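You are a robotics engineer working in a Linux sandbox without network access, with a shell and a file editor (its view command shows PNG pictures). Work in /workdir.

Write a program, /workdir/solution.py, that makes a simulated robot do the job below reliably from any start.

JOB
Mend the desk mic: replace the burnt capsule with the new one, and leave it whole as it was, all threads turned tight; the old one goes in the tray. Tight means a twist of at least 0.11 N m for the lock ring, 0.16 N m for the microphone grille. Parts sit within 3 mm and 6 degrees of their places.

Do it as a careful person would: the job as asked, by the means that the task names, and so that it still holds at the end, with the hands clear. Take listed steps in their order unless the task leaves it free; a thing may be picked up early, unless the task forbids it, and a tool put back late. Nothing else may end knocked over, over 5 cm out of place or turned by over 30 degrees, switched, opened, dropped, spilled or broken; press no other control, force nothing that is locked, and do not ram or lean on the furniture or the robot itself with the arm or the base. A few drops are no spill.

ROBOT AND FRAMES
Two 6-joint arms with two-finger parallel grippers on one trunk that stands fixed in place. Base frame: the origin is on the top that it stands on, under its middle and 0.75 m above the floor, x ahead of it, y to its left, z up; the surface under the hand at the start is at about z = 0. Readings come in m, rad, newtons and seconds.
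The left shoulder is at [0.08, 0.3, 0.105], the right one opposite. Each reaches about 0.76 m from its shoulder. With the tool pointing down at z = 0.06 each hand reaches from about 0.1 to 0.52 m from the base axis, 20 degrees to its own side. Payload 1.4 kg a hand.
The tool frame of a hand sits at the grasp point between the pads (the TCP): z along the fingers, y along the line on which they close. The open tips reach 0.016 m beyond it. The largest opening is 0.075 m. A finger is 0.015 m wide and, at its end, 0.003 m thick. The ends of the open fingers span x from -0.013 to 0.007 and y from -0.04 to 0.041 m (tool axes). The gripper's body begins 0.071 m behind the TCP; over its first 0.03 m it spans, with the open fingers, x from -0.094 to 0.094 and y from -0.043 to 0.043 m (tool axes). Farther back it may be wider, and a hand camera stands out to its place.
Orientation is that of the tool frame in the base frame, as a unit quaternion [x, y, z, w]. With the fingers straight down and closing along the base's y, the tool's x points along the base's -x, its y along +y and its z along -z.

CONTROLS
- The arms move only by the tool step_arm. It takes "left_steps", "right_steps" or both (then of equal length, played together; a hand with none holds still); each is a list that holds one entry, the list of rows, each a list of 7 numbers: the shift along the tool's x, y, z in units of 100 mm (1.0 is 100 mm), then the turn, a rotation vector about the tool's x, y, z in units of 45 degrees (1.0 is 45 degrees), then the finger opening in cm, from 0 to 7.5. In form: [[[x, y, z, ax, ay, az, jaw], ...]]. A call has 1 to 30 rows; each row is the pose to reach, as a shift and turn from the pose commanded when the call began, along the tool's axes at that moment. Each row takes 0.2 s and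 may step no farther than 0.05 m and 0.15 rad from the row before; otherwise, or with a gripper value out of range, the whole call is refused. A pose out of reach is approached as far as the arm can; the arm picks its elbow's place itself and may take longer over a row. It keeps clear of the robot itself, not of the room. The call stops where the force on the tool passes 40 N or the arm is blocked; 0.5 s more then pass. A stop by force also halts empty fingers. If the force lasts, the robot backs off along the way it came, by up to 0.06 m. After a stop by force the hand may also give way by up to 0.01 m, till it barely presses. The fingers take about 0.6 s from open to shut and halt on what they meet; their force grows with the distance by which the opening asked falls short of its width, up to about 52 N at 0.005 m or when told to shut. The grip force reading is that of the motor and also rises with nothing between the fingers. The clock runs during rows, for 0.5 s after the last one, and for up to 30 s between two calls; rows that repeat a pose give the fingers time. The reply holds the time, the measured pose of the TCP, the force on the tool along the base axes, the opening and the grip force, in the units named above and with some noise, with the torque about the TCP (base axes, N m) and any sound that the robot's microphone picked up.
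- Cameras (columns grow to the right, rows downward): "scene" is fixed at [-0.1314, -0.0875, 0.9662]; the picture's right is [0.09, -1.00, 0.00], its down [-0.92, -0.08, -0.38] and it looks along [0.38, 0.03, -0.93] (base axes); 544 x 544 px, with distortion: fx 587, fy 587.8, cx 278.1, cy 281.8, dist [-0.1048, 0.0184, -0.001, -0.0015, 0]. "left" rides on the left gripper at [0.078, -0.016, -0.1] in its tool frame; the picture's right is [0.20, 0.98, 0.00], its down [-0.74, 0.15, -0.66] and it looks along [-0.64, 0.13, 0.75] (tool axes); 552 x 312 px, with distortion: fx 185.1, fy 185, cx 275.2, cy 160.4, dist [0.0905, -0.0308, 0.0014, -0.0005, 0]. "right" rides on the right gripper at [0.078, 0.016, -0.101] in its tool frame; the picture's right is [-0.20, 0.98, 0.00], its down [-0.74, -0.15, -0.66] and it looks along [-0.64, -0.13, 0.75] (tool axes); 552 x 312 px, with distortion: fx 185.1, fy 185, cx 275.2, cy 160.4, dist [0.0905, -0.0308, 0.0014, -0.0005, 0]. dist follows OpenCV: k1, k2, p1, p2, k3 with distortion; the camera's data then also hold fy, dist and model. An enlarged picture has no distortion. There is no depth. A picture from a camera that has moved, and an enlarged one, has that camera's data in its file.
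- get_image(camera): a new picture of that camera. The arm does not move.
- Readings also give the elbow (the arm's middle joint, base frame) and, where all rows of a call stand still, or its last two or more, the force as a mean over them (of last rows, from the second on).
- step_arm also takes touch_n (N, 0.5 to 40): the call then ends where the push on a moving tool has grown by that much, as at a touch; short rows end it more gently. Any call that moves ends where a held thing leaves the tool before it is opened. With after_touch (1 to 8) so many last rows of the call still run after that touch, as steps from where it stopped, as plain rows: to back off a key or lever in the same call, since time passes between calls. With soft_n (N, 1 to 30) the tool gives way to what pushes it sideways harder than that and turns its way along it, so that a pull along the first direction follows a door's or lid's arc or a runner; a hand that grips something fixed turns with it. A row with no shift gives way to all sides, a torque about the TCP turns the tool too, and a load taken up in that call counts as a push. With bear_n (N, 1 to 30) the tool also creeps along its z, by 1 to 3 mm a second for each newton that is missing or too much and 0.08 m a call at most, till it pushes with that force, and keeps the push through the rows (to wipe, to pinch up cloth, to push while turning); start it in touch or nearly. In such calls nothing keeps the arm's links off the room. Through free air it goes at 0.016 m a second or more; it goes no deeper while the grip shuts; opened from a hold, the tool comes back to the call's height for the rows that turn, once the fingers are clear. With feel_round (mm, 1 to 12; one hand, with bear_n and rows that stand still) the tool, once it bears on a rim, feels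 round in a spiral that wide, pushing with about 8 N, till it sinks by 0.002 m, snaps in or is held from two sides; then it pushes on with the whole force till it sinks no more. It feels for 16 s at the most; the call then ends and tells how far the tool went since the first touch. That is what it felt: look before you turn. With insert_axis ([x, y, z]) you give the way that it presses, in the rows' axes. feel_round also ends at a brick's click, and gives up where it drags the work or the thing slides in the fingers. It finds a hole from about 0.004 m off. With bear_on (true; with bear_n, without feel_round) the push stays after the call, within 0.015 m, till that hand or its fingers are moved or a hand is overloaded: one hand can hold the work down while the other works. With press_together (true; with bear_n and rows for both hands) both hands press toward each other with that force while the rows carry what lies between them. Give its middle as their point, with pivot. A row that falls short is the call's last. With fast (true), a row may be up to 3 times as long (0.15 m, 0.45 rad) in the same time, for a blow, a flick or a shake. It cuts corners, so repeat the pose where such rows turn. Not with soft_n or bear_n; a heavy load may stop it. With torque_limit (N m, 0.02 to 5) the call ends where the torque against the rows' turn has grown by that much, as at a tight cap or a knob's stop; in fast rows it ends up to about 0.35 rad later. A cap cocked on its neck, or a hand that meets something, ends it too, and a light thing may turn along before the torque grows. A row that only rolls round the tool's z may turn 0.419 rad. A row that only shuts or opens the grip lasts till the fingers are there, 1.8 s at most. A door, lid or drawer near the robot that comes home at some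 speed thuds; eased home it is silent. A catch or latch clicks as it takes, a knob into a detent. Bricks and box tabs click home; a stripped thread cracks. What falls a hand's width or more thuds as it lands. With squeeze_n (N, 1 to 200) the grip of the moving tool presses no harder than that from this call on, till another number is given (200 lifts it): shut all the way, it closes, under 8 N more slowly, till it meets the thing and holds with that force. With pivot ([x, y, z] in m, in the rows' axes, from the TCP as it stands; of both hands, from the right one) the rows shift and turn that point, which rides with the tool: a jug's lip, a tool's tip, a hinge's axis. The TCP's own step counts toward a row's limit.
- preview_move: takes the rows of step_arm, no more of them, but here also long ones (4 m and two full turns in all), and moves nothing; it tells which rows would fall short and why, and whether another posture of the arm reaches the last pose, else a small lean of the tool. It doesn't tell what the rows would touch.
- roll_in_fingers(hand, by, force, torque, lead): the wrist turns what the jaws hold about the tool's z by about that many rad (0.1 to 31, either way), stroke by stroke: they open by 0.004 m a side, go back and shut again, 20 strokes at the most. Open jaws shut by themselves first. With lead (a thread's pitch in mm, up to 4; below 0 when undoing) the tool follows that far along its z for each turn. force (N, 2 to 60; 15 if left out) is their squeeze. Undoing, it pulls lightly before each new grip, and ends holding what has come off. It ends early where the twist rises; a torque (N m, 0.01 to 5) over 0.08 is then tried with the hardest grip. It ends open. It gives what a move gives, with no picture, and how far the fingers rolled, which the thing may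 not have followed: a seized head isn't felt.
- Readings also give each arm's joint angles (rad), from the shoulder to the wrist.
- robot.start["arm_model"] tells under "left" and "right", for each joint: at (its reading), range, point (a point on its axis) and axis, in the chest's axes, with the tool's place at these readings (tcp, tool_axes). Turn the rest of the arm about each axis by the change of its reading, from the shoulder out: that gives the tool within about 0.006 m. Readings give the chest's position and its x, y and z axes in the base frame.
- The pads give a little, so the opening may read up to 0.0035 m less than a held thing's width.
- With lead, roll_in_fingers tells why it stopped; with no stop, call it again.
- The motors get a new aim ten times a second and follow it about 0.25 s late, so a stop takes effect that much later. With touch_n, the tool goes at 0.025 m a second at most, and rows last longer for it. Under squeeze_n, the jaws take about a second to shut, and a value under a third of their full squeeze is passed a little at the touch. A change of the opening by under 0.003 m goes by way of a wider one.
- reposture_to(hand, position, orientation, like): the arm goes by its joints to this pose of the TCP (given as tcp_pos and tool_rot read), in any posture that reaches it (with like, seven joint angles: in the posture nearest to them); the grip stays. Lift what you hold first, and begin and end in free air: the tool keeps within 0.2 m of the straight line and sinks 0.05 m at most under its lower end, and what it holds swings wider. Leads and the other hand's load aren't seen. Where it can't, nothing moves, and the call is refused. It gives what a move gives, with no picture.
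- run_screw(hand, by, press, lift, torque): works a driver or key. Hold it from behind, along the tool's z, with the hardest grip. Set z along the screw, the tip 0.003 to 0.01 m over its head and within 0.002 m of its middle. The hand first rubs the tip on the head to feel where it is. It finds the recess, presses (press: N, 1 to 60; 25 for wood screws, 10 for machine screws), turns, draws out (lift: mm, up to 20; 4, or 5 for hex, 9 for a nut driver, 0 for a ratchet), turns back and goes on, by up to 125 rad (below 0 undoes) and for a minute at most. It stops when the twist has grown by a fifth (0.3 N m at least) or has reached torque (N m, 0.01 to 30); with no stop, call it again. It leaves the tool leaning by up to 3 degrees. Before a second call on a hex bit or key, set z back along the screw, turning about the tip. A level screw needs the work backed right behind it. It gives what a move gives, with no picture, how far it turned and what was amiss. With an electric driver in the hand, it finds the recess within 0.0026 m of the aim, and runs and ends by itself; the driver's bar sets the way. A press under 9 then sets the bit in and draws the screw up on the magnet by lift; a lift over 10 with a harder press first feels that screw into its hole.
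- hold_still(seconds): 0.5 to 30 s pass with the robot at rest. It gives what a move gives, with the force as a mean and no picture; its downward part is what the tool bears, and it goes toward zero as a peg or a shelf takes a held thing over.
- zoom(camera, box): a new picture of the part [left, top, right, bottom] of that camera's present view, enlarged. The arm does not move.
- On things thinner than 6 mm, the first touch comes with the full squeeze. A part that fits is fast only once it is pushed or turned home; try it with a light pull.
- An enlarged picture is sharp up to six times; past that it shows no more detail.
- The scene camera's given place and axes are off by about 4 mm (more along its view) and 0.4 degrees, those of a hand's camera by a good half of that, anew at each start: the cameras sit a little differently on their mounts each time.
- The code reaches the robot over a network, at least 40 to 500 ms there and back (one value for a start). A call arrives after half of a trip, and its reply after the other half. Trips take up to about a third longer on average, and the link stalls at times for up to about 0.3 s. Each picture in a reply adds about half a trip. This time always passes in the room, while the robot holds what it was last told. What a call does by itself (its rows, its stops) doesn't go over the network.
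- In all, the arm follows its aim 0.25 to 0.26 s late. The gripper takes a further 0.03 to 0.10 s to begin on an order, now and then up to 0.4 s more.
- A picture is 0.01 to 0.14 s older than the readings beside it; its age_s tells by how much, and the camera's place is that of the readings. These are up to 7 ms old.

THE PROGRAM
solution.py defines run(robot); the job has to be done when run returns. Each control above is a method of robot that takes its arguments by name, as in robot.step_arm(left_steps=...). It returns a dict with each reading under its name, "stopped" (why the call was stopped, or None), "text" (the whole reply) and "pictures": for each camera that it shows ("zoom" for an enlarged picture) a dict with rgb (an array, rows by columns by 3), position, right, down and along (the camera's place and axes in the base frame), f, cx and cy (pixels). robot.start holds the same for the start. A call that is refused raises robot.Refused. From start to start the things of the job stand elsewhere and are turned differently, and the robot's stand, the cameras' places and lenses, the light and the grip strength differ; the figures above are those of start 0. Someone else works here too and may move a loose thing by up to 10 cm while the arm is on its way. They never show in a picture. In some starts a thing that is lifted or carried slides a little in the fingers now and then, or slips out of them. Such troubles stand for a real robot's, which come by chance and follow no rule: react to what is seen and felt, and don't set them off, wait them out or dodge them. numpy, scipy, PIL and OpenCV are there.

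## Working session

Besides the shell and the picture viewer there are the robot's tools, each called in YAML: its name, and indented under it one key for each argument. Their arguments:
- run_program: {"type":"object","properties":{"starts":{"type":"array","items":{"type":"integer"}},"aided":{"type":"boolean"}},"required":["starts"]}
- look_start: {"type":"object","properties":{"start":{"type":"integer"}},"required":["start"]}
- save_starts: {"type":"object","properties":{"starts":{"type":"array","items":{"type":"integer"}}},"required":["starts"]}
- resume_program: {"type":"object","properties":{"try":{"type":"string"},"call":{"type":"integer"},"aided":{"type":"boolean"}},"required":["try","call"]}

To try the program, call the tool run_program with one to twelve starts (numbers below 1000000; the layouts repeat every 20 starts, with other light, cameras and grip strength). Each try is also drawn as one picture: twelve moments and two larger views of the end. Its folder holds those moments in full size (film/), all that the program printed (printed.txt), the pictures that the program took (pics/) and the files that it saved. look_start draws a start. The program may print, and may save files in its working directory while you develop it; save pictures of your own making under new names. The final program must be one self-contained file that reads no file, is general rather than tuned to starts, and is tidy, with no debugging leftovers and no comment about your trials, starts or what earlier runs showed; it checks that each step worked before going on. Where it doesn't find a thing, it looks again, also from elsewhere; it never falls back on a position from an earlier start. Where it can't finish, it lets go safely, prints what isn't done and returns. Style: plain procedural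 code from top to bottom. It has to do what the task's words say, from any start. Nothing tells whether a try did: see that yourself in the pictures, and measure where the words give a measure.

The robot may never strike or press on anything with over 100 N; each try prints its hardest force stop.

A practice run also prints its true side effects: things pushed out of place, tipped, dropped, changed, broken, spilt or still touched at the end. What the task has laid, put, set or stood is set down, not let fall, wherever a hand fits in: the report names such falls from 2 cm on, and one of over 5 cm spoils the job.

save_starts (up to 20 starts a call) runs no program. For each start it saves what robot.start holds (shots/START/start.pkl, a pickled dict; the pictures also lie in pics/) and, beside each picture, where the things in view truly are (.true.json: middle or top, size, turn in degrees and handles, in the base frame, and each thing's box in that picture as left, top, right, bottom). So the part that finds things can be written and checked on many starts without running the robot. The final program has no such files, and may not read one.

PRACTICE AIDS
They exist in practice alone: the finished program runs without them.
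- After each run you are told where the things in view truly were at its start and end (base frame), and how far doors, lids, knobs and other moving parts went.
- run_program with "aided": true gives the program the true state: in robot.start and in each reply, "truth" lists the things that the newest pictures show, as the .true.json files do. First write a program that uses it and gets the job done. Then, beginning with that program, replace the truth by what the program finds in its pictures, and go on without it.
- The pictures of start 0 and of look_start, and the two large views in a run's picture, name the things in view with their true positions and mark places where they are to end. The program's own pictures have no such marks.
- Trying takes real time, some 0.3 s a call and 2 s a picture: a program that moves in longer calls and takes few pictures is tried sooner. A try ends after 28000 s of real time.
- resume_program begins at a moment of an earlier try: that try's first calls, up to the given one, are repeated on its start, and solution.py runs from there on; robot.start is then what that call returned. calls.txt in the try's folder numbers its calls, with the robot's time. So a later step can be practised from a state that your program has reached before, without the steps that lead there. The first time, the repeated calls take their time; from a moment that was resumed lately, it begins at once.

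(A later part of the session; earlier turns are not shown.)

```bash
cd /workdir && ls && ls src dev runs && wc -l src/* && cat src/a_head.py src/b_arm.py
```

```text
dev
pics
runs
shots
solution.py
src
start0
dev:
build.py
cal.py
calf.py
dims.pkl
e1.py
e10.py
e11.py
e12.py
e2.py
e3.py
e4.py
e5.py
e6.py
e7.py
e8.py
e9.py
fit0.py
fit1.py
harness.py
kin.py
lib0.py
lib1.py
o1.py
o2.py
o3.py
o4.py
o5.py
o6.py
o7.py
o8.py
off.py
ov.py
pl.py
pl2.py
pl3.py
sc0.png
sc12.png
sc18.png
sc6.png
t.png
t2.png
t3.png
tile.py
v1.py

runs:
002_start14
003_start3
004_start10
005_start10
006_start10
006_start8
007_start10
008_start10
009_start17
010_start10
011_start10
012_start10
013_start10
014_start10
015_start0
015_start1
015_start11
015_start18
015_start19
015_start2
015_start4
015_start5
015_start6
015_start7
015_start8
015_start9
016_start0
016_start11
017_start0
017_start11
017_start2

src:
a_head.py
b_arm.py
c_see.py
d_find.py
e_reach.py
f_job.py
   74 src/a_head.py
  178 src/b_arm.py
  264 src/c_see.py
   89 src/d_find.py
  197 src/e_reach.py
  294 src/f_job.py
 1096 total
"""Mends the desk mic with the right arm.

The mic is taken apart from the top, its parts are stood on the board, the burnt capsule
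goes in the tray, and everything goes back round the new capsule. All parts are round, so
each is located by fitting the edges of its profile to a picture from the hand's camera.
"""
import cv2
import numpy as np
from scipy.optimize import least_squares

UP = np.array([0.0, 0.0, 1.0])
S = {}  # what is known of the robot and of the things on the board


class Trouble(Exception):
    """A step did not work."""


class Slipped(Trouble):
    """The held part has left the fingers."""


# ---------------------------------------------------------------- the parts

def profile(*points):
    """Rows of (radius in mm, height in mm, 1 where the corner shows as a line)."""
    return np.array(points, float) * [1e-3, 1e-3, 1]


def shoulder(radius, height, rounding):
    return [(radius - rounding * (1 - np.cos(t)), height - rounding * (1 - np.sin(t)), 0)
            for t in np.linspace(0, np.pi / 2, 4)]


def dome(radius, height, rounding):
    return profile((0, 0, 0), (radius, 0, 0), *shoulder(radius, height, rounding), (0, height, 0))


CAPSULE = profile((0, 0, 0), (10, 0, 0), (11, 1, 0), (11, 12, 0), (13.6, 12, 0), (13.6, 12.8, 1),
                  (11.05, 12.8, 0), (11.05, 33, 0), (10, 34, 1), (9, 34, 1), (0, 34, 0))
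SHAPE = {
    "mic": profile((0, 0, 0), (46, 0, 0), *shoulder(46, 11.3, 2.5), (7.5, 11.3, 0), (7.5, 23, 0),
                   (14, 23, 0), (22.75, 30, 0), (22.75, 73.8, 1), (19.8, 73.8, 1), (19.8, 80.4, 0),
                   (18.55, 82, 1), (14.6, 82, 1), (14.6, 88.5, 0), (13.7, 90, 1), (12, 90, 1),
                   (0, 90, 0)),
    "burnt capsule": CAPSULE,
    "capsule": CAPSULE,
    "lock ring": profile((0, 0, 0), (18, 0, 0), (18, 11.2, 0), (17.5, 12, 1), (11.4, 12, 1),
                         (0, 12, 0)),
    "liner": dome(17.1, 26, 3.5),
    "grille": dome(22.4, 62.1, 6),
    "windscreen": dome(28.85, 53.1, 5.3),
}
# A part's tones less those of the board.
COLOUR = {"mic": (-0.6, -0.57, -0.4), "burnt capsule": (-0.65, -0.7, -0.6),
          "capsule": (-0.06, -0.23, -0.85), "lock ring": (-1.1, -0.45, 0.4),
          "liner": (-0.2, -0.12, 0.03), "grille": (-0.5, -0.53, -0.45),
          "windscreen": (0.48, -0.38, -1.28)}
# Height of a part's foot over the mic's foot when it is home.
SEAT = {"mic": 0.0, "burnt capsule": 0.078, "capsule": 0.078, "lock ring": 0.083,
        "liner": 0.095, "grille": 0.074, "windscreen": 0.090}
# Height of the TCP over a part's foot, width at the pads and squeeze when it is held.
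GRASP = {"burnt capsule": (0.036, 0.022, 20), "capsule": (0.036, 0.022, 20),
         "lock ring": (0.0185, 0.036, 30), "liner": (0.021, 0.0345, 14),
         "grille": (0.030, 0.045, 30), "windscreen": (0.024, 0.058, 14)}
# Twist at which a threaded part's last stroke is stopped, N m.
TWIST = {"lock ring": 0.15, "grille": 0.20}
# Height over its seat just before a threaded part meets its narrow guide.
MEETS = {"lock ring": 0.023, "grille": 0.013}
SWING = 110  # degrees that the wrist rolls to either side
THREAD = 0.004  # length of both threads
PITCH = 0.001

TRAY_FLOOR = 0.004

# ---------------------------------------------------------------- the arm

JOINTS = [0, 1, 3, 4, 5, 6]
STICK = np.array([6, 10, 8, 8, 9, 7]) * 1e-3  # how far friction lets a joint trail, rad
STIFF = np.array([80, 80, 80, 10, 10, 10.0])  # N m / rad
TIP = 0.016


def unit(v):
    return v / np.linalg.norm(v)


def turn(vector):
    return cv2.Rodrigues(np.asarray(vector, float))[0]


def angle(R):
    return cv2.Rodrigues(R)[0].ravel()


def down(yaw, axis=UP):
    """The tool pointing down along axis, with its camera looking towards yaw (degrees)."""
    return turn(np.cross(UP, axis)) @ turn(UP * np.radians(yaw)) @ np.diag([-1.0, 1, -1])


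def call(control, **arguments):
    reply = getattr(S["robot"], control)(**arguments)
    if "right_width" in reply:
        S["reading"] = reply
    return reply


def joints(hand="right"):
    return np.array(S["reading"][hand + "_joint angles"])[JOINTS]


def forward(q, hand="right"):
    """TCP, tool axes and Jacobian at these joint angles."""
    model = S["model"][hand]
    R, shift = np.eye(3), S["chest"]
    axes, points = [], []
    for i, value in zip(JOINTS, q):
        axis, point = unit(np.array(model["axis"][i])), np.array(model["point"][i])
        axes.append(R @ axis)
        points.append(R @ point + shift)
        R = R @ turn(axis * (value - model["at"][i]))
        shift = points[-1] - R @ point
    p = R @ model["tcp"] + shift
    left, _, right = np.linalg.svd(np.array(model["tool_axes"]).T)
    return p, R @ left @ right, np.r_[np.cross(axes, p - points).T, np.transpose(axes)]


def pose():
    """Where the hand is, with the measured errors of its wrist joints taken out."""
    return forward(joints() + S["zero"])[:2]


def heading():
    R = pose()[1]
    return np.degrees(np.arctan2(-R[1, 0], -R[0, 0]))


def azimuth(p):
    x, y = np.subtract(p[:2], S["model"]["right"]["point"][0][:2])
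    return np.degrees(np.arctan2(y, x))


def solve(p, R, q, pivot, hand="right"):
    """Joint angles for a pose. Where a joint runs out, the hand leans outwards about a point
    pivot beyond the TCP."""
    low, high = np.array(S["model"][hand]["range"])[JOINTS].T + [[0.02], [-0.02]]
    low[2] = 0.5
    high[3] -= max(0, S["zero"][3]) + 0.06 * max(0, 1.3 - q[2])
    for _ in range(40):
        p0, R0, J = forward(q + S["zero"], hand)
        lever = R0[:, 2] * pivot
        weight = 0.2 * (np.eye(3) - 0.99 * np.outer(J[3:, 3], J[3:, 3]))
        A = np.r_[J[:3] + np.cross(J[3:].T, lever).T, weight @ J[3:]]
        error = np.r_[p + R[:, 2] * pivot - p0 - lever, weight @ angle(R @ R0.T)]
        step = np.linalg.lstsq(A, error, rcond=None)[0]
        stuck = ((q >= high) & (step > 0)) | ((q <= low) & (step < 0))
        if stuck.any():
            step = np.linalg.lstsq(A * ~stuck, error, rcond=None)[0]
        last, q = q, np.clip(q + step * 0.25 / max(0.25, abs(step).max()), low, high)
        if abs(q - last).max() < 1e-4:
            break
    return q


def play(aims, hand="right", **options):
    """Takes the commanded joints through aims, of which the first is the present command."""
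    path = [aims[0]]
    for q in aims[1:]:
        start = path[-1]
        (p0, R0, _), (p1, R1, _) = forward(start, hand), forward(q, hand)
        count = max(np.linalg.norm(p1 - p0) / 0.04,
                    np.linalg.norm(angle(R0.T @ R1)) / (0.42 if options.get("fast") else 0.145))
        path += list(np.linspace(start, q, int(count) + 2)[1:])
    for first in range(0, len(path) - 1, 30):
        (p0, R0, _), *poses = [forward(q, hand) for q in path[first:first + 31]]
        rows = [[*(R0.T @ (p - p0) * 10), *(angle(R0.T @ R) / (np.pi / 4)), S["jaw"][hand]]
                for p, R, _ in poses]
        stopped = call("step_arm", **{hand + "_steps": [rows]}, **options)["stopped"]
        if stopped:
            return stopped
    return None


def follow(poses, press=0.0, lead=0.9, **options):
    """Moves through poses, leading each joint by its friction and pushing down with press (N).
    Returns why it was stopped, or None."""
    start = last = joints()
    lag, moved = np.clip(S["lag"], -1.3 * STICK, 1.3 * STICK), np.zeros(6, bool)
    aims = [start + S["lag"]]
    pivot = S["held"]["foot"][2] if S["held"] else TIP
    for p, R in poses:
        q = solve(p, R, last, pivot)
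        moving = abs(q - last) > 0.0012
        lag = np.where(moving, np.sign(q - last) * STICK * lead, lag)
        last, moved = np.where(moving, q, last), moved | moving
        aims.append(last + lag - forward(q)[2][2] * press / STIFF)
    if press:
        aims.append(last + lag)
    elif len(poses) == 1:
        aims[1:] = [aims[0] + (aims[1] - aims[0]) * part for part in (0.5, 0.8, 1)]
    stopped = play(aims, **options)
    left_over = aims[-1] - joints()
    if stopped:
        S["lag"] = np.zeros(6)
    elif press:
        S["lag"] = left_over
    else:
        slid = np.where(moved, np.sign(lag) * STICK * 0.85, lag)
        S["lag"] = np.where(abs(joints() - start) > 0.0015, slid,
                            np.clip(left_over, -1.3 * STICK, 1.3 * STICK))
    if S["held"] and (stopped and "left the" in stopped or not holds(S["held"]["name"])):
        raise Slipped("the %s slipped out of the fingers" % S["held"]["name"])
    return stopped


def move(p, R=None, step=0.02, **options):
    """Moves the hand on a straight line."""
    p0, R0 = pose()
    R = R0 if R is None else R
    swing = angle(R @ R0.T)
    if np.linalg.norm(swing) > 1:
        yaw = np.degrees(np.arctan2(-R[1, 0], -R[0, 0]))
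        change = (yaw - azimuth(p) + 180) % 360 - (heading() - azimuth(p0) + 180) % 360
        spin = UP * np.radians(change + azimuth(p) - azimuth(p0))
    else:
        spin = np.zeros(3)
    swing = angle(R @ (turn(spin) @ R0).T)
    count = 1 + int(max(np.linalg.norm(p - p0) / step,
                        np.linalg.norm(spin + swing) / (0.26 if options.get("fast") else 0.13)))
    parts = np.arange(1, count + 1) / count
    return follow([(p0 + (p - p0) * t, turn(swing * t) @ turn(spin * t) @ R0) for t in parts],
                  **options)


def settle(p, R, within=0.0008):
    """Moves the hand to a pose and trims off what friction leaves over."""
    for attempt in range(4):
        stopped = move(p, R, step=0.012, lead=0.75 if attempt else 0.9)
        if stopped or np.linalg.norm(pose()[0] - p) < within:
            break
    if stopped or np.linalg.norm(pose()[0] - p) > 0.006:
        raise Trouble("the hand can't get to its place")


def jaws(width, **options):
    S["jaw"]["right"] = float(np.clip(width * 100, 0, 7.5))
    call("step_arm", right_steps=[[[0, 0, 0, 0, 0, 0, S["jaw"]["right"]]]], **options)


def holds(name):
    return -0.004 < S["reading"]["right_width"] - GRASP[name][1] < 0.003
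```

```bash
cd /workdir && cat src/c_see.py src/d_find.py
```

```text
# ---------------------------------------------------------------- seeing

# Outlines of the two open fingers as the hand's camera sees them, in tool axes.
FINGERS = np.array([[(9.7, -55.4, -47.8), (7.7, -43.8, -13.4), (5.6, -40.5, 16.4),
                     (5.6, -37.3, 15.2), (-6.6, -37.7, 15.6), (-30, -35.9, -23.1)],
                    [(9.7, 58.9, -53), (7.7, 44.4, -14), (5.6, 40.2, 16.6),
                     (5.6, 37.5, 14.9), (-6.6, 37.2, 12.6), (-30, 37.3, -24.1)]]) / 1000
AXES = ("right", "down", "along")


def project(picture, P):
    offset = P - picture["position"]
    depth = np.maximum(offset @ picture["along"], 1e-3)
    x, y = offset @ picture["right"] / depth, offset @ picture["down"] / depth
    if "dist" in picture:
        k1, k2, p1, p2, k3 = picture["dist"]
        r2 = np.minimum(x * x + y * y, 3.2)
        gain = 1 + r2 * (k1 + r2 * (k2 + r2 * k3))
        x, y = (x * gain + 2 * p1 * x * y + p2 * (r2 + 2 * x * x),
                y * gain + 2 * p2 * x * y + p1 * (r2 + 2 * y * y))
    return np.stack([picture["f"] * x + picture["cx"],
                     picture.get("fy", picture["f"]) * y + picture["cy"]], -1)


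def in_frame(picture, u):
    return ((u > 3) & (u < np.array(picture["rgb"].shape[1::-1]) - 4)).all(-1)


def from_hand(picture):
    """The picture with its camera placed by the hand's pose and the measured mount."""
    p, R = pose()
    return dict(picture, position=p + R @ S["mount"]["position"], tool=(p, R),
                gap=S["reading"]["right_width"] / 2, **{k: R @ S["mount"][k] for k in AXES})


def wide_view():
    return from_hand(call("get_image", camera="right")["pictures"]["right"])


def close_view(P, margin):
    """An enlarged picture from the hand that shows the points P with a margin (m) round them."""
    camera = from_hand(S["lens"])
    u = project(camera, P)
    reach = margin * camera["f"] / np.mean((P - camera["position"]) @ camera["along"])
    size = np.array(camera["rgb"].shape[1::-1], float)
    half = size / 2 * np.clip(((np.ptp(u, axis=0) + 2 * reach) / size).max(), 0.2, 0.99)
    middle = np.clip((u.max(0) + u.min(0)) / 2, half, size - half)
    box = [float(v) for v in np.r_[middle - half, middle + half]]
    return from_hand(call("zoom", camera="right", box=box)["pictures"]["zoom"])


def body(name, foot, axis=UP):
    return {"name": name, "foot": np.array(foot, float), "axis": np.array(axis, float)}


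def radius(name):
    return SHAPE[name][:, 0].max()


def height(name):
    return SHAPE[name][-1, 1]


def circle(part, r, h, count=12):
    x = unit(np.cross(part["axis"], [0.3, 0.9, 0.1]))
    t = np.arange(count)[:, None] * 2 * np.pi / count
    y = np.cross(part["axis"], x)
    return part["foot"] + part["axis"] * h + r * (np.cos(t) * x + np.sin(t) * y)


def hull(parts):
    return np.vstack([circle(part, r, h) for part in parts for r, h, _ in SHAPE[part["name"]]])


def outline(part, eye, step):
    """Points and tangents of the silhouette and the marked corners of a round part."""
    shape, axis = SHAPE[part["name"]], part["axis"]
    corners = shape[:, :2]
    eye_h = (eye - part["foot"]) @ axis
    towards = eye - part["foot"] - eye_h * axis
    eye_r = np.linalg.norm(towards)
    sides = np.diff(corners, axis=0)
    lengths = np.linalg.norm(sides, axis=1)
    sides /= lengths[:, None]
    rows = []
    for i, (dr, dh) in enumerate(sides):
        r, h = corners[i]
        if dh > 1e-6 and abs(cos := (dh * r - dr * (h - eye_h)) / (dh * eye_r)) < 1:
            count = max(1, int(lengths[i] / step))
            t = (np.arange(count)[:, None] + 0.5) / count * lengths[i]
            for sin in np.sqrt(1 - cos * cos) * np.array([1, -1]):
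                tangent = np.array([dr * cos, dr * sin, dh])
                rows.append(np.c_[[r * cos, r * sin, h] + t * tangent, 0 * t + tangent])
        if i:
            count = int(2 * np.pi * r / step) + 1
            t = (np.arange(count) + 0.5) * 2 * np.pi / count
            cos, sin = np.cos(t), np.sin(t)
            below, above = [side[1] * (r - eye_r * cos) < side[0] * (h - eye_h)
                            for side in sides[i - 1:i + 1]]
            convex = sides[i - 1, 0] * dh - sides[i - 1, 1] * dr > 1e-9
            shown = ((below != above) & convex) | (below & above & (shape[i, 2] > 0))
            rows.append(np.c_[r * cos, r * sin, h + 0 * t, -sin, cos, 0 * t][shown])
    rows = np.vstack(rows)
    frame = np.array([towards / eye_r, np.cross(axis, towards / eye_r), axis])
    return part["foot"] + rows[:, :3] @ frame, rows[:, 3:] @ frame


def hidden(picture, P, parts):
    """Which points lie behind one of the parts or behind the gripper."""
    rays = picture["position"] - P
    distance = np.linalg.norm(rays, axis=1)
    rays /= distance[:, None]
    steps = np.r_[0.0005:0.01:0.001, 0.01:0.15:0.002]
    Q = P[:, None] + np.minimum(steps, distance[:, None])[..., None] * rays[:, None]
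    covered = np.zeros(len(P), bool)
    for part in parts:
        shape, q = SHAPE[part["name"]], Q - part["foot"]
        h = q @ part["axis"]
        r = np.sqrt(np.maximum((q * q).sum(-1) - h * h, 0))
        skin = np.interp(h, shape[:, 1] + np.arange(len(shape)) * 1e-8, shape[:, 0])
        covered |= ((r < skin - 0.0003) & (h > 0.0002) & (h < shape[-1, 1] - 0.0002)).any(1)
    if "tool" in picture:
        p, R = picture["tool"]
        steps = np.minimum(np.arange(0.06, 0.16, 0.0015), distance[:, None])
        x, y, z = np.moveaxis((picture["position"] - steps[..., None] * rays[:, None] - p) @ R, 2, 0)
        back, out = TIP + 0.001 - z, abs(y) - picture["gap"]
        covered |= ((back > 0) & (out > 0.0006) & (x < 0.007 + 0.07 * back)
                    & (out < np.interp(back, [0, 0.031, 0.07], [0.004, 0.008, 0.023]))
                    & (x > np.interp(back, [0, 0.04, 0.088], [-0.008, -0.031, -0.094]))).any(1)
        covered |= rays @ R[:, 0] > -2.05 * (rays @ R[:, 2])
    return covered


def edge_points(picture, parts, others, step=0.0012):
    P, T = map(np.vstack, zip(*[outline(part, picture["position"], step) for part in parts]))
    seen = ~hidden(picture, P, parts + others)
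    return P[seen], T[seen]


def normals(picture, P, T):
    u = project(picture, P)
    along = project(picture, P + T * 1e-4) - u
    return u, along[:, ::-1] * [1, -1] / (np.linalg.norm(along, axis=1)[:, None] + 1e-12)


def tones(picture, blur):
    """Log colours, with hue weighted over brightness so that shadows count for less."""
    logs = np.log(cv2.GaussianBlur(picture["rgb"].astype(np.float32), (0, 0), blur) + 25)
    grey = logs.mean(2, keepdims=True)
    return 0.6 * grey + 1.5 * (logs - grey)


def sample(image, u):
    u = u.astype(np.float32)
    return cv2.remap(image, u[..., 0], u[..., 1], cv2.INTER_LINEAR, borderMode=cv2.BORDER_REPLICATE)


def nearest_edges(image, u, n, reach):
    """For each point, the distance along its normal to the likeliest edge, and that edge's weight."""
    s = np.arange(-reach - 1, reach + 1.01, 0.5)
    strip = u[:, None] + s[:, None] * n[:, None]
    values = sum(sample(image, strip + k * n[:, None, ::-1] * [1, -1]) for k in (-1.5, 0, 1.5)) / 3
    s, slope = s[2:-2], np.linalg.norm(values[:, 4:] - values[:, :-4], axis=2)
    before, at, after = slope[:, :-2], slope[:, 1:-1], slope[:, 2:]
    peaks = np.where((at >= before) & (at > after), at, 0)
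    best = np.arange(len(u)), (peaks * np.exp(-0.5 * (s[1:-1] / reach) ** 2)).argmax(1)
    bend = np.minimum(before[best] - 2 * at[best] + after[best], -1e-6)
    distance = s[1:-1][best[1]] + 0.5 * np.clip(0.5 * (before[best] - after[best]) / bend, -1, 1)
    return distance, np.clip(peaks[best] / 0.25, 0, 1) ** 2


def pull_to_edges(picture, image, P, T, reach, prior, so_far, centre):
    """One robust step of the shift and turn (about centre) that lays the points on edges.
    Also gives the share of the points that then lie on one."""
    u, n = normals(picture, P, T)
    distance, strength = nearest_edges(image, u, n, reach)
    J = np.stack([((project(picture, P + (e[:3] + np.cross(e[3:], P - centre)) * 1e-5) - u) * n)
                  .sum(1) / 1e-5 for e in np.eye(6)], 1)
    x = np.zeros(6)
    for scale in np.geomspace(reach, max(0.6, reach / 5), 6):
        weight = strength / (1 + ((distance - J @ x) / scale) ** 2) ** 2 / 8
        x = np.linalg.solve(J.T @ (J * weight[:, None]) + prior,
                            J.T @ (weight * distance) - prior @ so_far)
    return x, np.mean((abs(distance - J @ x) < 1.3) & (strength > 0.08))


def shifted(parts, shift, rotation=(0, 0, 0), centre=0):
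    R = turn(rotation)
    return [body(part["name"], centre + R @ (part["foot"] - centre) + shift, R @ part["axis"])
            for part in parts]


def fit(picture, parts, others, spread, frame=np.eye(3)):
    """Moves the parts as one onto the picture's edges. spread is how far they may be off, as a
    shift and a turn along the axes of frame. Gives the parts and the share of edges found."""
    image, both = tones(picture, 0.8), np.kron(np.eye(2), frame)
    prior, so_far = both @ np.diag(np.power(spread, -2.0)) @ both.T, np.zeros(6)
    for reach in (10, 7, 5, 3, 2, 2):
        P, T = edge_points(picture, parts, others)
        seen = in_frame(picture, project(picture, P))
        if seen.sum() < 25:
            return parts, 0.0
        centre = parts[0]["foot"]
        x, share = pull_to_edges(picture, image, P[seen], T[seen], reach, prior, so_far, centre)
        parts, so_far = shifted(parts, x[:3], x[3:], centre), so_far + x
    return parts, share


def slopes(picture, blur):
    image = tones(picture, blur)
    return [cv2.Sobel(image, -1, *order) * blur / 8 for order in ((1, 0), (0, 1))]


def edge_scores(picture, gradient, P, T, shifts):
    """How well the edge points match the picture at each of the shifts, from 0 to 1."""
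    n = normals(picture, P, T)[1]
    u = project(picture, shifts[:, None] + P)
    across = sample(gradient[0], u) * n[:, :1] + sample(gradient[1], u) * n[:, 1:]
    along = sample(gradient[1], u) * n[:, :1] - sample(gradient[0], u) * n[:, 1:]
    match = np.linalg.norm(across, axis=2) - np.linalg.norm(along, axis=2)
    return (np.clip(match / 0.06, -0.5, 1) * in_frame(picture, u)).mean(1)


def grid(first, second, reach, step):
    t = np.arange(-reach, reach + 1e-9, step)
    return (t[:, None, None] * first + t[:, None] * second).reshape(-1, 3)


def slide(picture, guesses, others, shifts, step):
    """Of several guesses at a group of parts, the one that matches best at its best shift."""
    depth = np.linalg.norm(guesses[0][0]["foot"] - picture["position"])
    gradient = slopes(picture, max(1.0, 0.6 * step * picture["f"] / depth))
    best = -1, guesses[0]
    for parts in guesses:
        P, T = edge_points(picture, parts, others, 0.003)
        if len(P) > 10:
            scores = edge_scores(picture, gradient, P, T, shifts)
            if scores.max() > best[0]:
                best = scores.max(), shifted(parts, shifts[scores.argmax()])
    return best[1]


def measure_mount():
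    """Finds where the hand's camera really sits, from the open fingers in its picture."""
    P, T = [], []
    for a, b in zip(FINGERS[:, :-1].reshape(-1, 3), FINGERS[:, 1:].reshape(-1, 3)):
        count = max(2, int(np.linalg.norm(b - a) / 0.0012))
        P += [a + (b - a) * (i + 0.5) / count for i in range(count)]
        T += [unit(b - a)] * count
    P, T = np.array(P), np.array(T)
    p, R = pose()
    picture = dict(close_view(p + P @ R.T, 0.008), **S["mount"])
    shifts = np.vstack([grid(picture["right"], picture["down"], 0.007, 0.0007) + picture["along"] * t
                        for t in np.arange(-0.009, 0.01, 0.003)])
    shift = shifts[edge_scores(picture, slopes(picture, 1.5), P, T, shifts).argmax()]
    image, prior = tones(picture, 0.8), np.diag([1e4] * 3 + [1e14] * 3)
    for reach in (6, 4, 3, 2, 2):
        x, share = pull_to_edges(picture, image, P + shift, T, reach, prior, np.zeros(6), 0)
        shift = shift + x[:3]
    if share > 0.7:
        S["mount"]["position"] = S["mount"]["position"] - shift
    return share > 0.7


# ---------------------------------------------------------------- finding

CELL = 0.004
X, Y = np.eye(3)[:2]


def plane(lift=0.0):
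    """A grid over the part of the desk that the right hand can reach."""
    x, y = np.mgrid[0.13:0.37:CELL, -0.58:0.34:CELL]
    return np.dstack([x, y, 0 * x + S["floor"] + lift])


def against_board(picture):
    """The picture's tones less those of the board, which is the brighter half of the desk."""
    image, u = tones(picture, 1.0), project(picture, plane())
    values = sample(image, u)[in_frame(picture, u)]
    if len(values) < 100:
        return image * 0
    return image - np.median(values[values.sum(1) >= np.median(values.sum(1))], 0)


def likeness(picture, image, gradient, parts, others, shifts):
    """How well the parts' outlines and colours match the picture at each shift, from 0 to 1."""
    P, T = edge_points(picture, parts, others, 0.004)
    colours = []
    for part in parts:
        shape = SHAPE[part["name"]]
        Q = np.vstack([circle(part, 0.8 * np.interp(h, shape[:, 1], shape[:, 0]), h, 8)
                       for h in height(part["name"]) * np.array([0.1, 0.5, 0.85])])
        Q = Q[~hidden(picture, Q, others + [other for other in parts if other is not part])]
        if len(Q):
            tone = sample(image, project(picture, shifts[:, None] + Q))
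            miss, size = ((tone - COLOUR[part["name"]]) ** 2).sum(2), (tone ** 2).sum(2)
            colours.append(size / (size + miss) * np.exp(-miss / 0.6))
    if len(P) < 15 or not colours:
        return np.zeros(len(shifts))
    edges = np.maximum(edge_scores(picture, gradient, P, T, shifts), 0)
    return edges * np.hstack(colours).mean(1)


def spot(picture, parts, others):
    """Where on the desk the parts show best in a wide picture, and how well."""
    image, gradient = against_board(picture), slopes(picture, 1.3)
    places = [shifted(parts, centre - parts[0]["foot"])
              for centre in plane()[7::15, 7::15].reshape(-1, 3)
              if in_frame(picture, project(picture, centre + grid(X, Y, 7 * CELL, 7 * CELL))).any()]
    best = [(0.0, parts)]
    for shifts in (grid(X, Y, 7 * CELL, CELL), grid(X, Y, CELL, 0.001)):
        found = []
        for here in places:
            scores = likeness(picture, image, gradient, here, others, shifts)
            scores[here[0]["foot"][0] + shifts[:, 0] > S["far"]] = 0
            for other in others:
                apart = np.linalg.norm((here[0]["foot"] + shifts - other["foot"])[:, :2], axis=1)
                scores[apart < radius(other["name"])] = 0
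            found.append((scores.max(), shifted(here, shifts[scores.argmax()])))
        best = sorted(found, key=lambda pair: -pair[0])[:6] or best
        places = [here for _, here in best]
    return best[0]


def spot_tray(picture):
    """The middle of the red tray in a wide picture, or None if too little of it shows."""
    P = plane(0.012)
    u = project(picture, P)
    red, green, blue = np.moveaxis(sample(against_board(picture), u), 2, 0)
    mask = (red - green > 0.7) & (blue - green > -0.35) & (red > -0.1) & in_frame(picture, u)
    count, labels = cv2.connectedComponents(mask.astype(np.uint8))
    for label in range(1, count):
        points = P[labels == label][:, :2].astype(np.float32)
        middle, size, _ = cv2.minAreaRect(points)
        if (0.065 < min(size) < 0.105 and 0.085 < max(size) < 0.13
                and len(points) * CELL ** 2 > 0.45 * size[0] * size[1]):
            return np.array([*middle, S["floor"] + TRAY_FLOOR])
    return None


def bare_board(picture):
    """The cells of the plane that show the empty board round the mic."""
    P = plane()
    u = project(picture, P)
    steep = np.linalg.norm(np.dstack(slopes(picture, 1.3)), axis=2)
    tone = sample(against_board(picture), u)
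    smooth = ((sample(cv2.dilate(steep, np.ones((2, 2))), u) < 0.035) & in_frame(picture, u)
              & (np.ptp(tone, axis=2) < 0.3) & (tone.mean(2) > -0.4))
    labels = cv2.connectedComponents(smooth.astype(np.uint8), connectivity=4)[1]
    beside = smooth & (abs(P - S["mic"]["foot"]) < [0.025, 0.09, 1]).all(2)
    return np.isin(labels, [k for k in set(labels[beside]) if (labels[beside] == k).sum() > 15])
```

```bash
cd /workdir && cat src/e_reach.py
```

```text
# ---------------------------------------------------------------- getting to things

def on_mic(name, lift=0.0):
    """A part on the mic's axis, lift above its seat."""
    mic = S["mic"]
    return body(name, mic["foot"] + mic["axis"] * (SEAT[name] + lift), mic["axis"])


def stack(*leave_out):
    return [on_mic(name) for name in S["stack"] if name not in leave_out]


def loose(*leave_out):
    return [part for name, part in S["loose"].items() if name not in leave_out]


def in_hand():
    p, R = pose()
    held = S["held"]
    return [body(held["name"], p + R @ held["foot"], R @ held["axis"])] if held else []


def top(parts):
    return hull(parts)[:, 2].max()


def aim(part, yaw):
    """The hand's pose that brings the held part to where part is, or else that grasps it."""
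    held = S["held"] or body(part["name"], UP * GRASP[part["name"]][0], -UP)
    R = down(yaw, part["axis"]) @ turn(np.cross(held["axis"], -UP))
    return part["foot"] - R @ held["foot"], R


def opening(name):
    return min(0.075, GRASP[name][1] + 0.024)


def clearance(p, R, width, obstacles):
    """How near the hand comes to the obstacles, its own arm's base and what is behind the board."""
    points = [(x, side * (width / 2 + out), TIP - back)
              for back, out, reach in ((0, 0.004, 0.008), (0.02, 0.007, 0.02), (0.04, 0.012, 0.031),
                                       (0.055, 0.018, 0.05), (0.07, 0.023, 0.07))
              for x in np.linspace(-reach, 0.01, 4) for side in (1, -1)]
    points += [(x, y, -0.071) for x in np.linspace(-0.096, 0.105, 12)
               for y in np.linspace(-0.046, 0.046, 5)]
    Q = p + np.array(points) @ R.T
    posts = np.array([(*S["model"]["right"]["point"][0][:2], 0.06, 0.17)]
                     + [(*part["foot"][:2], r, part["foot"][2] + h)
                        for part in obstacles for r, h, _ in SHAPE[part["name"]]])
    aside = np.linalg.norm(Q[:, None, :2] - posts[:, :2], axis=2) - posts[:, 2]
    behind = S["far"] + 0.008 + 0.75 * (Q[:, 2] - S["floor"]) - Q[:, 0]
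    return min(np.maximum(aside, Q[:, 2:] - posts[:, 3]).min(), 0.8 * behind.min())


def best_yaw(part):
    """The hand's yaw that leaves most room at a part on the desk, and that room."""
    obstacles, middle = stack() + loose(part["name"]), azimuth(part["foot"])
    room, yaw = max((min(0.022, clearance(*aim(part, yaw), opening(part["name"]), obstacles))
                     - 4e-5 * abs(yaw - middle), yaw) for yaw in middle + np.arange(-105, 106, 15))
    return yaw, room


def safe_height():
    return top(stack()) + (max(TIP, S["held"]["foot"][2]) if S["held"] else TIP) + 0.014


def travel(p, R):
    """Goes over the top of everything to above p."""
    here, high = pose()[0], max(safe_height(), p[2])
    if here[2] < high - 0.004:
        move(np.r_[here[:2], high], step=0.012)
    target = np.r_[p[:2], high]
    stopped = move(target, R, step=0.025)
    if stopped or np.linalg.norm(pose()[0] - target) > 0.015:
        raise Trouble("the hand can't get to its place")


def lower(p, R, expected=0.0):
    """Moves gently to a pose; tells whether something stopped the hand. The joints' friction can
    feel like a touch, so one that comes farther than expected from p has to repeat itself."""
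    stalls = 0
    for _ in range(8):
        before = pose()[0]
        if not move(p, R, step=0.004, touch_n=5):
            return False
        stalls = stalls + 1 if np.linalg.norm(pose()[0] - before) < 0.0012 else 0
        if stalls == 2 or np.linalg.norm(pose()[0] - p) < expected:
            break
    return True


def locate(parts, others, reach=0.006, tilts=(0,), picture=None):
    """Looks at parts that stand about where they are thought to. Gives None if they don't."""
    picture = picture or close_view(hull(parts), reach + 0.004)
    guesses = [shifted(parts, 0, (a, b, 0), parts[-1]["foot"]) for a in tilts for b in tilts]
    parts = slide(picture, guesses, others, grid(X, Y, reach, 0.001), 0.001)
    tilt = 0.012 + max(tilts)
    parts, share = fit(picture, parts, others, (reach, reach, 0.6 * reach, tilt, tilt, 1e-4))
    return parts if share > 0.5 else None


def see_mic(*leave_out, **options):
    """Updates the mic's place from a close look; tells whether it was seen."""
    S["mic"] = shifted([S["mic"]], 0, np.cross(S["mic"]["axis"], UP), S["mic"]["foot"] + 0.08 * UP)[0]
    if "grille" not in S["stack"]:
        leave_out += ("liner",)
    held = in_hand()
    others = held + [part for part in stack(*[part["name"] for part in held])
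                     if part["name"] in leave_out]
    found = locate(stack(*leave_out), others, **options)
    if found:
        S["mic"] = found[0]
    return bool(found)


def wide_views():
    """Pictures of the desk from ever more places."""
    travel(*pose())
    yield wide_view()
    yield call("get_image", camera="scene")["pictures"]["scene"]
    for y, yaw in ((-0.15, -10), (-0.38, -10), (0.0, 20), (-0.15, -60), (-0.15, 100)):
        travel(np.array([0.26, y, 0.19]), down(yaw))
        yield wide_view()


def search(parts, others):
    """Likely places of parts that stand on the desk, each offered once."""
    tried = []
    for picture in wide_views():
        score, found = spot(picture, parts, others + tried)
        if score > 0.4:
            yield found
            tried.append(body("capsule", found[0]["foot"] - UP * height("capsule")))


def over_mic(yaw, room=0.0):
    travel(S["mic"]["foot"] + UP * (safe_height() + room - S["mic"]["foot"][2]), down(yaw))


def find_mic(side=0, room=0.0, tilts=(0,)):
    """Brings the hand over the mic, turned by side from the arm's heading, and locates the mic."""
    places = search(stack(), loose())
    while True:
        over_mic(azimuth(S["mic"]["foot"]) + side, room)
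        if see_mic(reach=0.03 if len(tilts) > 1 else 0.016, tilts=tilts):
            return
        S["mic"] = next(places, [None])[0] or give_up("the mic is not to be seen")


def find_part(name):
    """Brings the hand over a part on the desk and locates it. Gives the yaw to grasp it with."""
    places = search([body(name, (0, 0, 0))], stack() + loose(name))
    while True:
        if name in S["loose"]:
            part = body(name, S["loose"][name]["foot"])
            yaw = best_yaw(part)[0]
            travel(*aim(part, yaw))
            found = locate([part], stack() + loose(name), reach=0.02)
            if found:
                S["loose"][name] = found[0]
                return yaw
        S["loose"][name] = next(places, [None])[0] or give_up("the %s is not to be seen" % name)


def give_up(reason):
    raise Trouble(reason)


def find_tray():
    for picture in wide_views():
        tray = spot_tray(picture)
        if tray is not None:
            return tray
    raise Trouble("the tray is not to be seen")


def free_spot(name):
    """A place on the board where a part can stand and be grasped again, and the yaw for it."""
    over_mic(-10)
    bare = bare_board(wide_view())
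    P = plane()[bare]
    room = cv2.distanceTransform(bare.astype(np.uint8), cv2.DIST_L2, 5)[bare] * CELL - radius(name)
    away = np.linalg.norm((P - S["mic"]["foot"])[:, :2], axis=1)
    room = np.minimum(room + 0.004, away - 0.08)
    for part in loose(name):
        apart = np.linalg.norm((P - part["foot"])[:, :2], axis=1)
        room = np.minimum(room, apart - radius(name) - radius(part["name"]) - 0.02)
    scores, options = np.minimum(room, 0.022) - 0.05 * away, []
    while len(options) < 10 and (room[scores > -1] > 0.006).any():
        i = np.where(room > 0.006, scores, -1).argmax()
        yaw, gap = best_yaw(body(name, P[i]))
        options.append((scores[i] + gap, gap, yaw, tuple(P[i])))
        scores[np.linalg.norm(P - P[i], axis=1) < 0.025] = -1
    if not options or max(options)[1] < 0.004:
        raise Trouble("there is no room on the board for the " + name)
    return body(name, max(options)[3]), max(options)[2]
```

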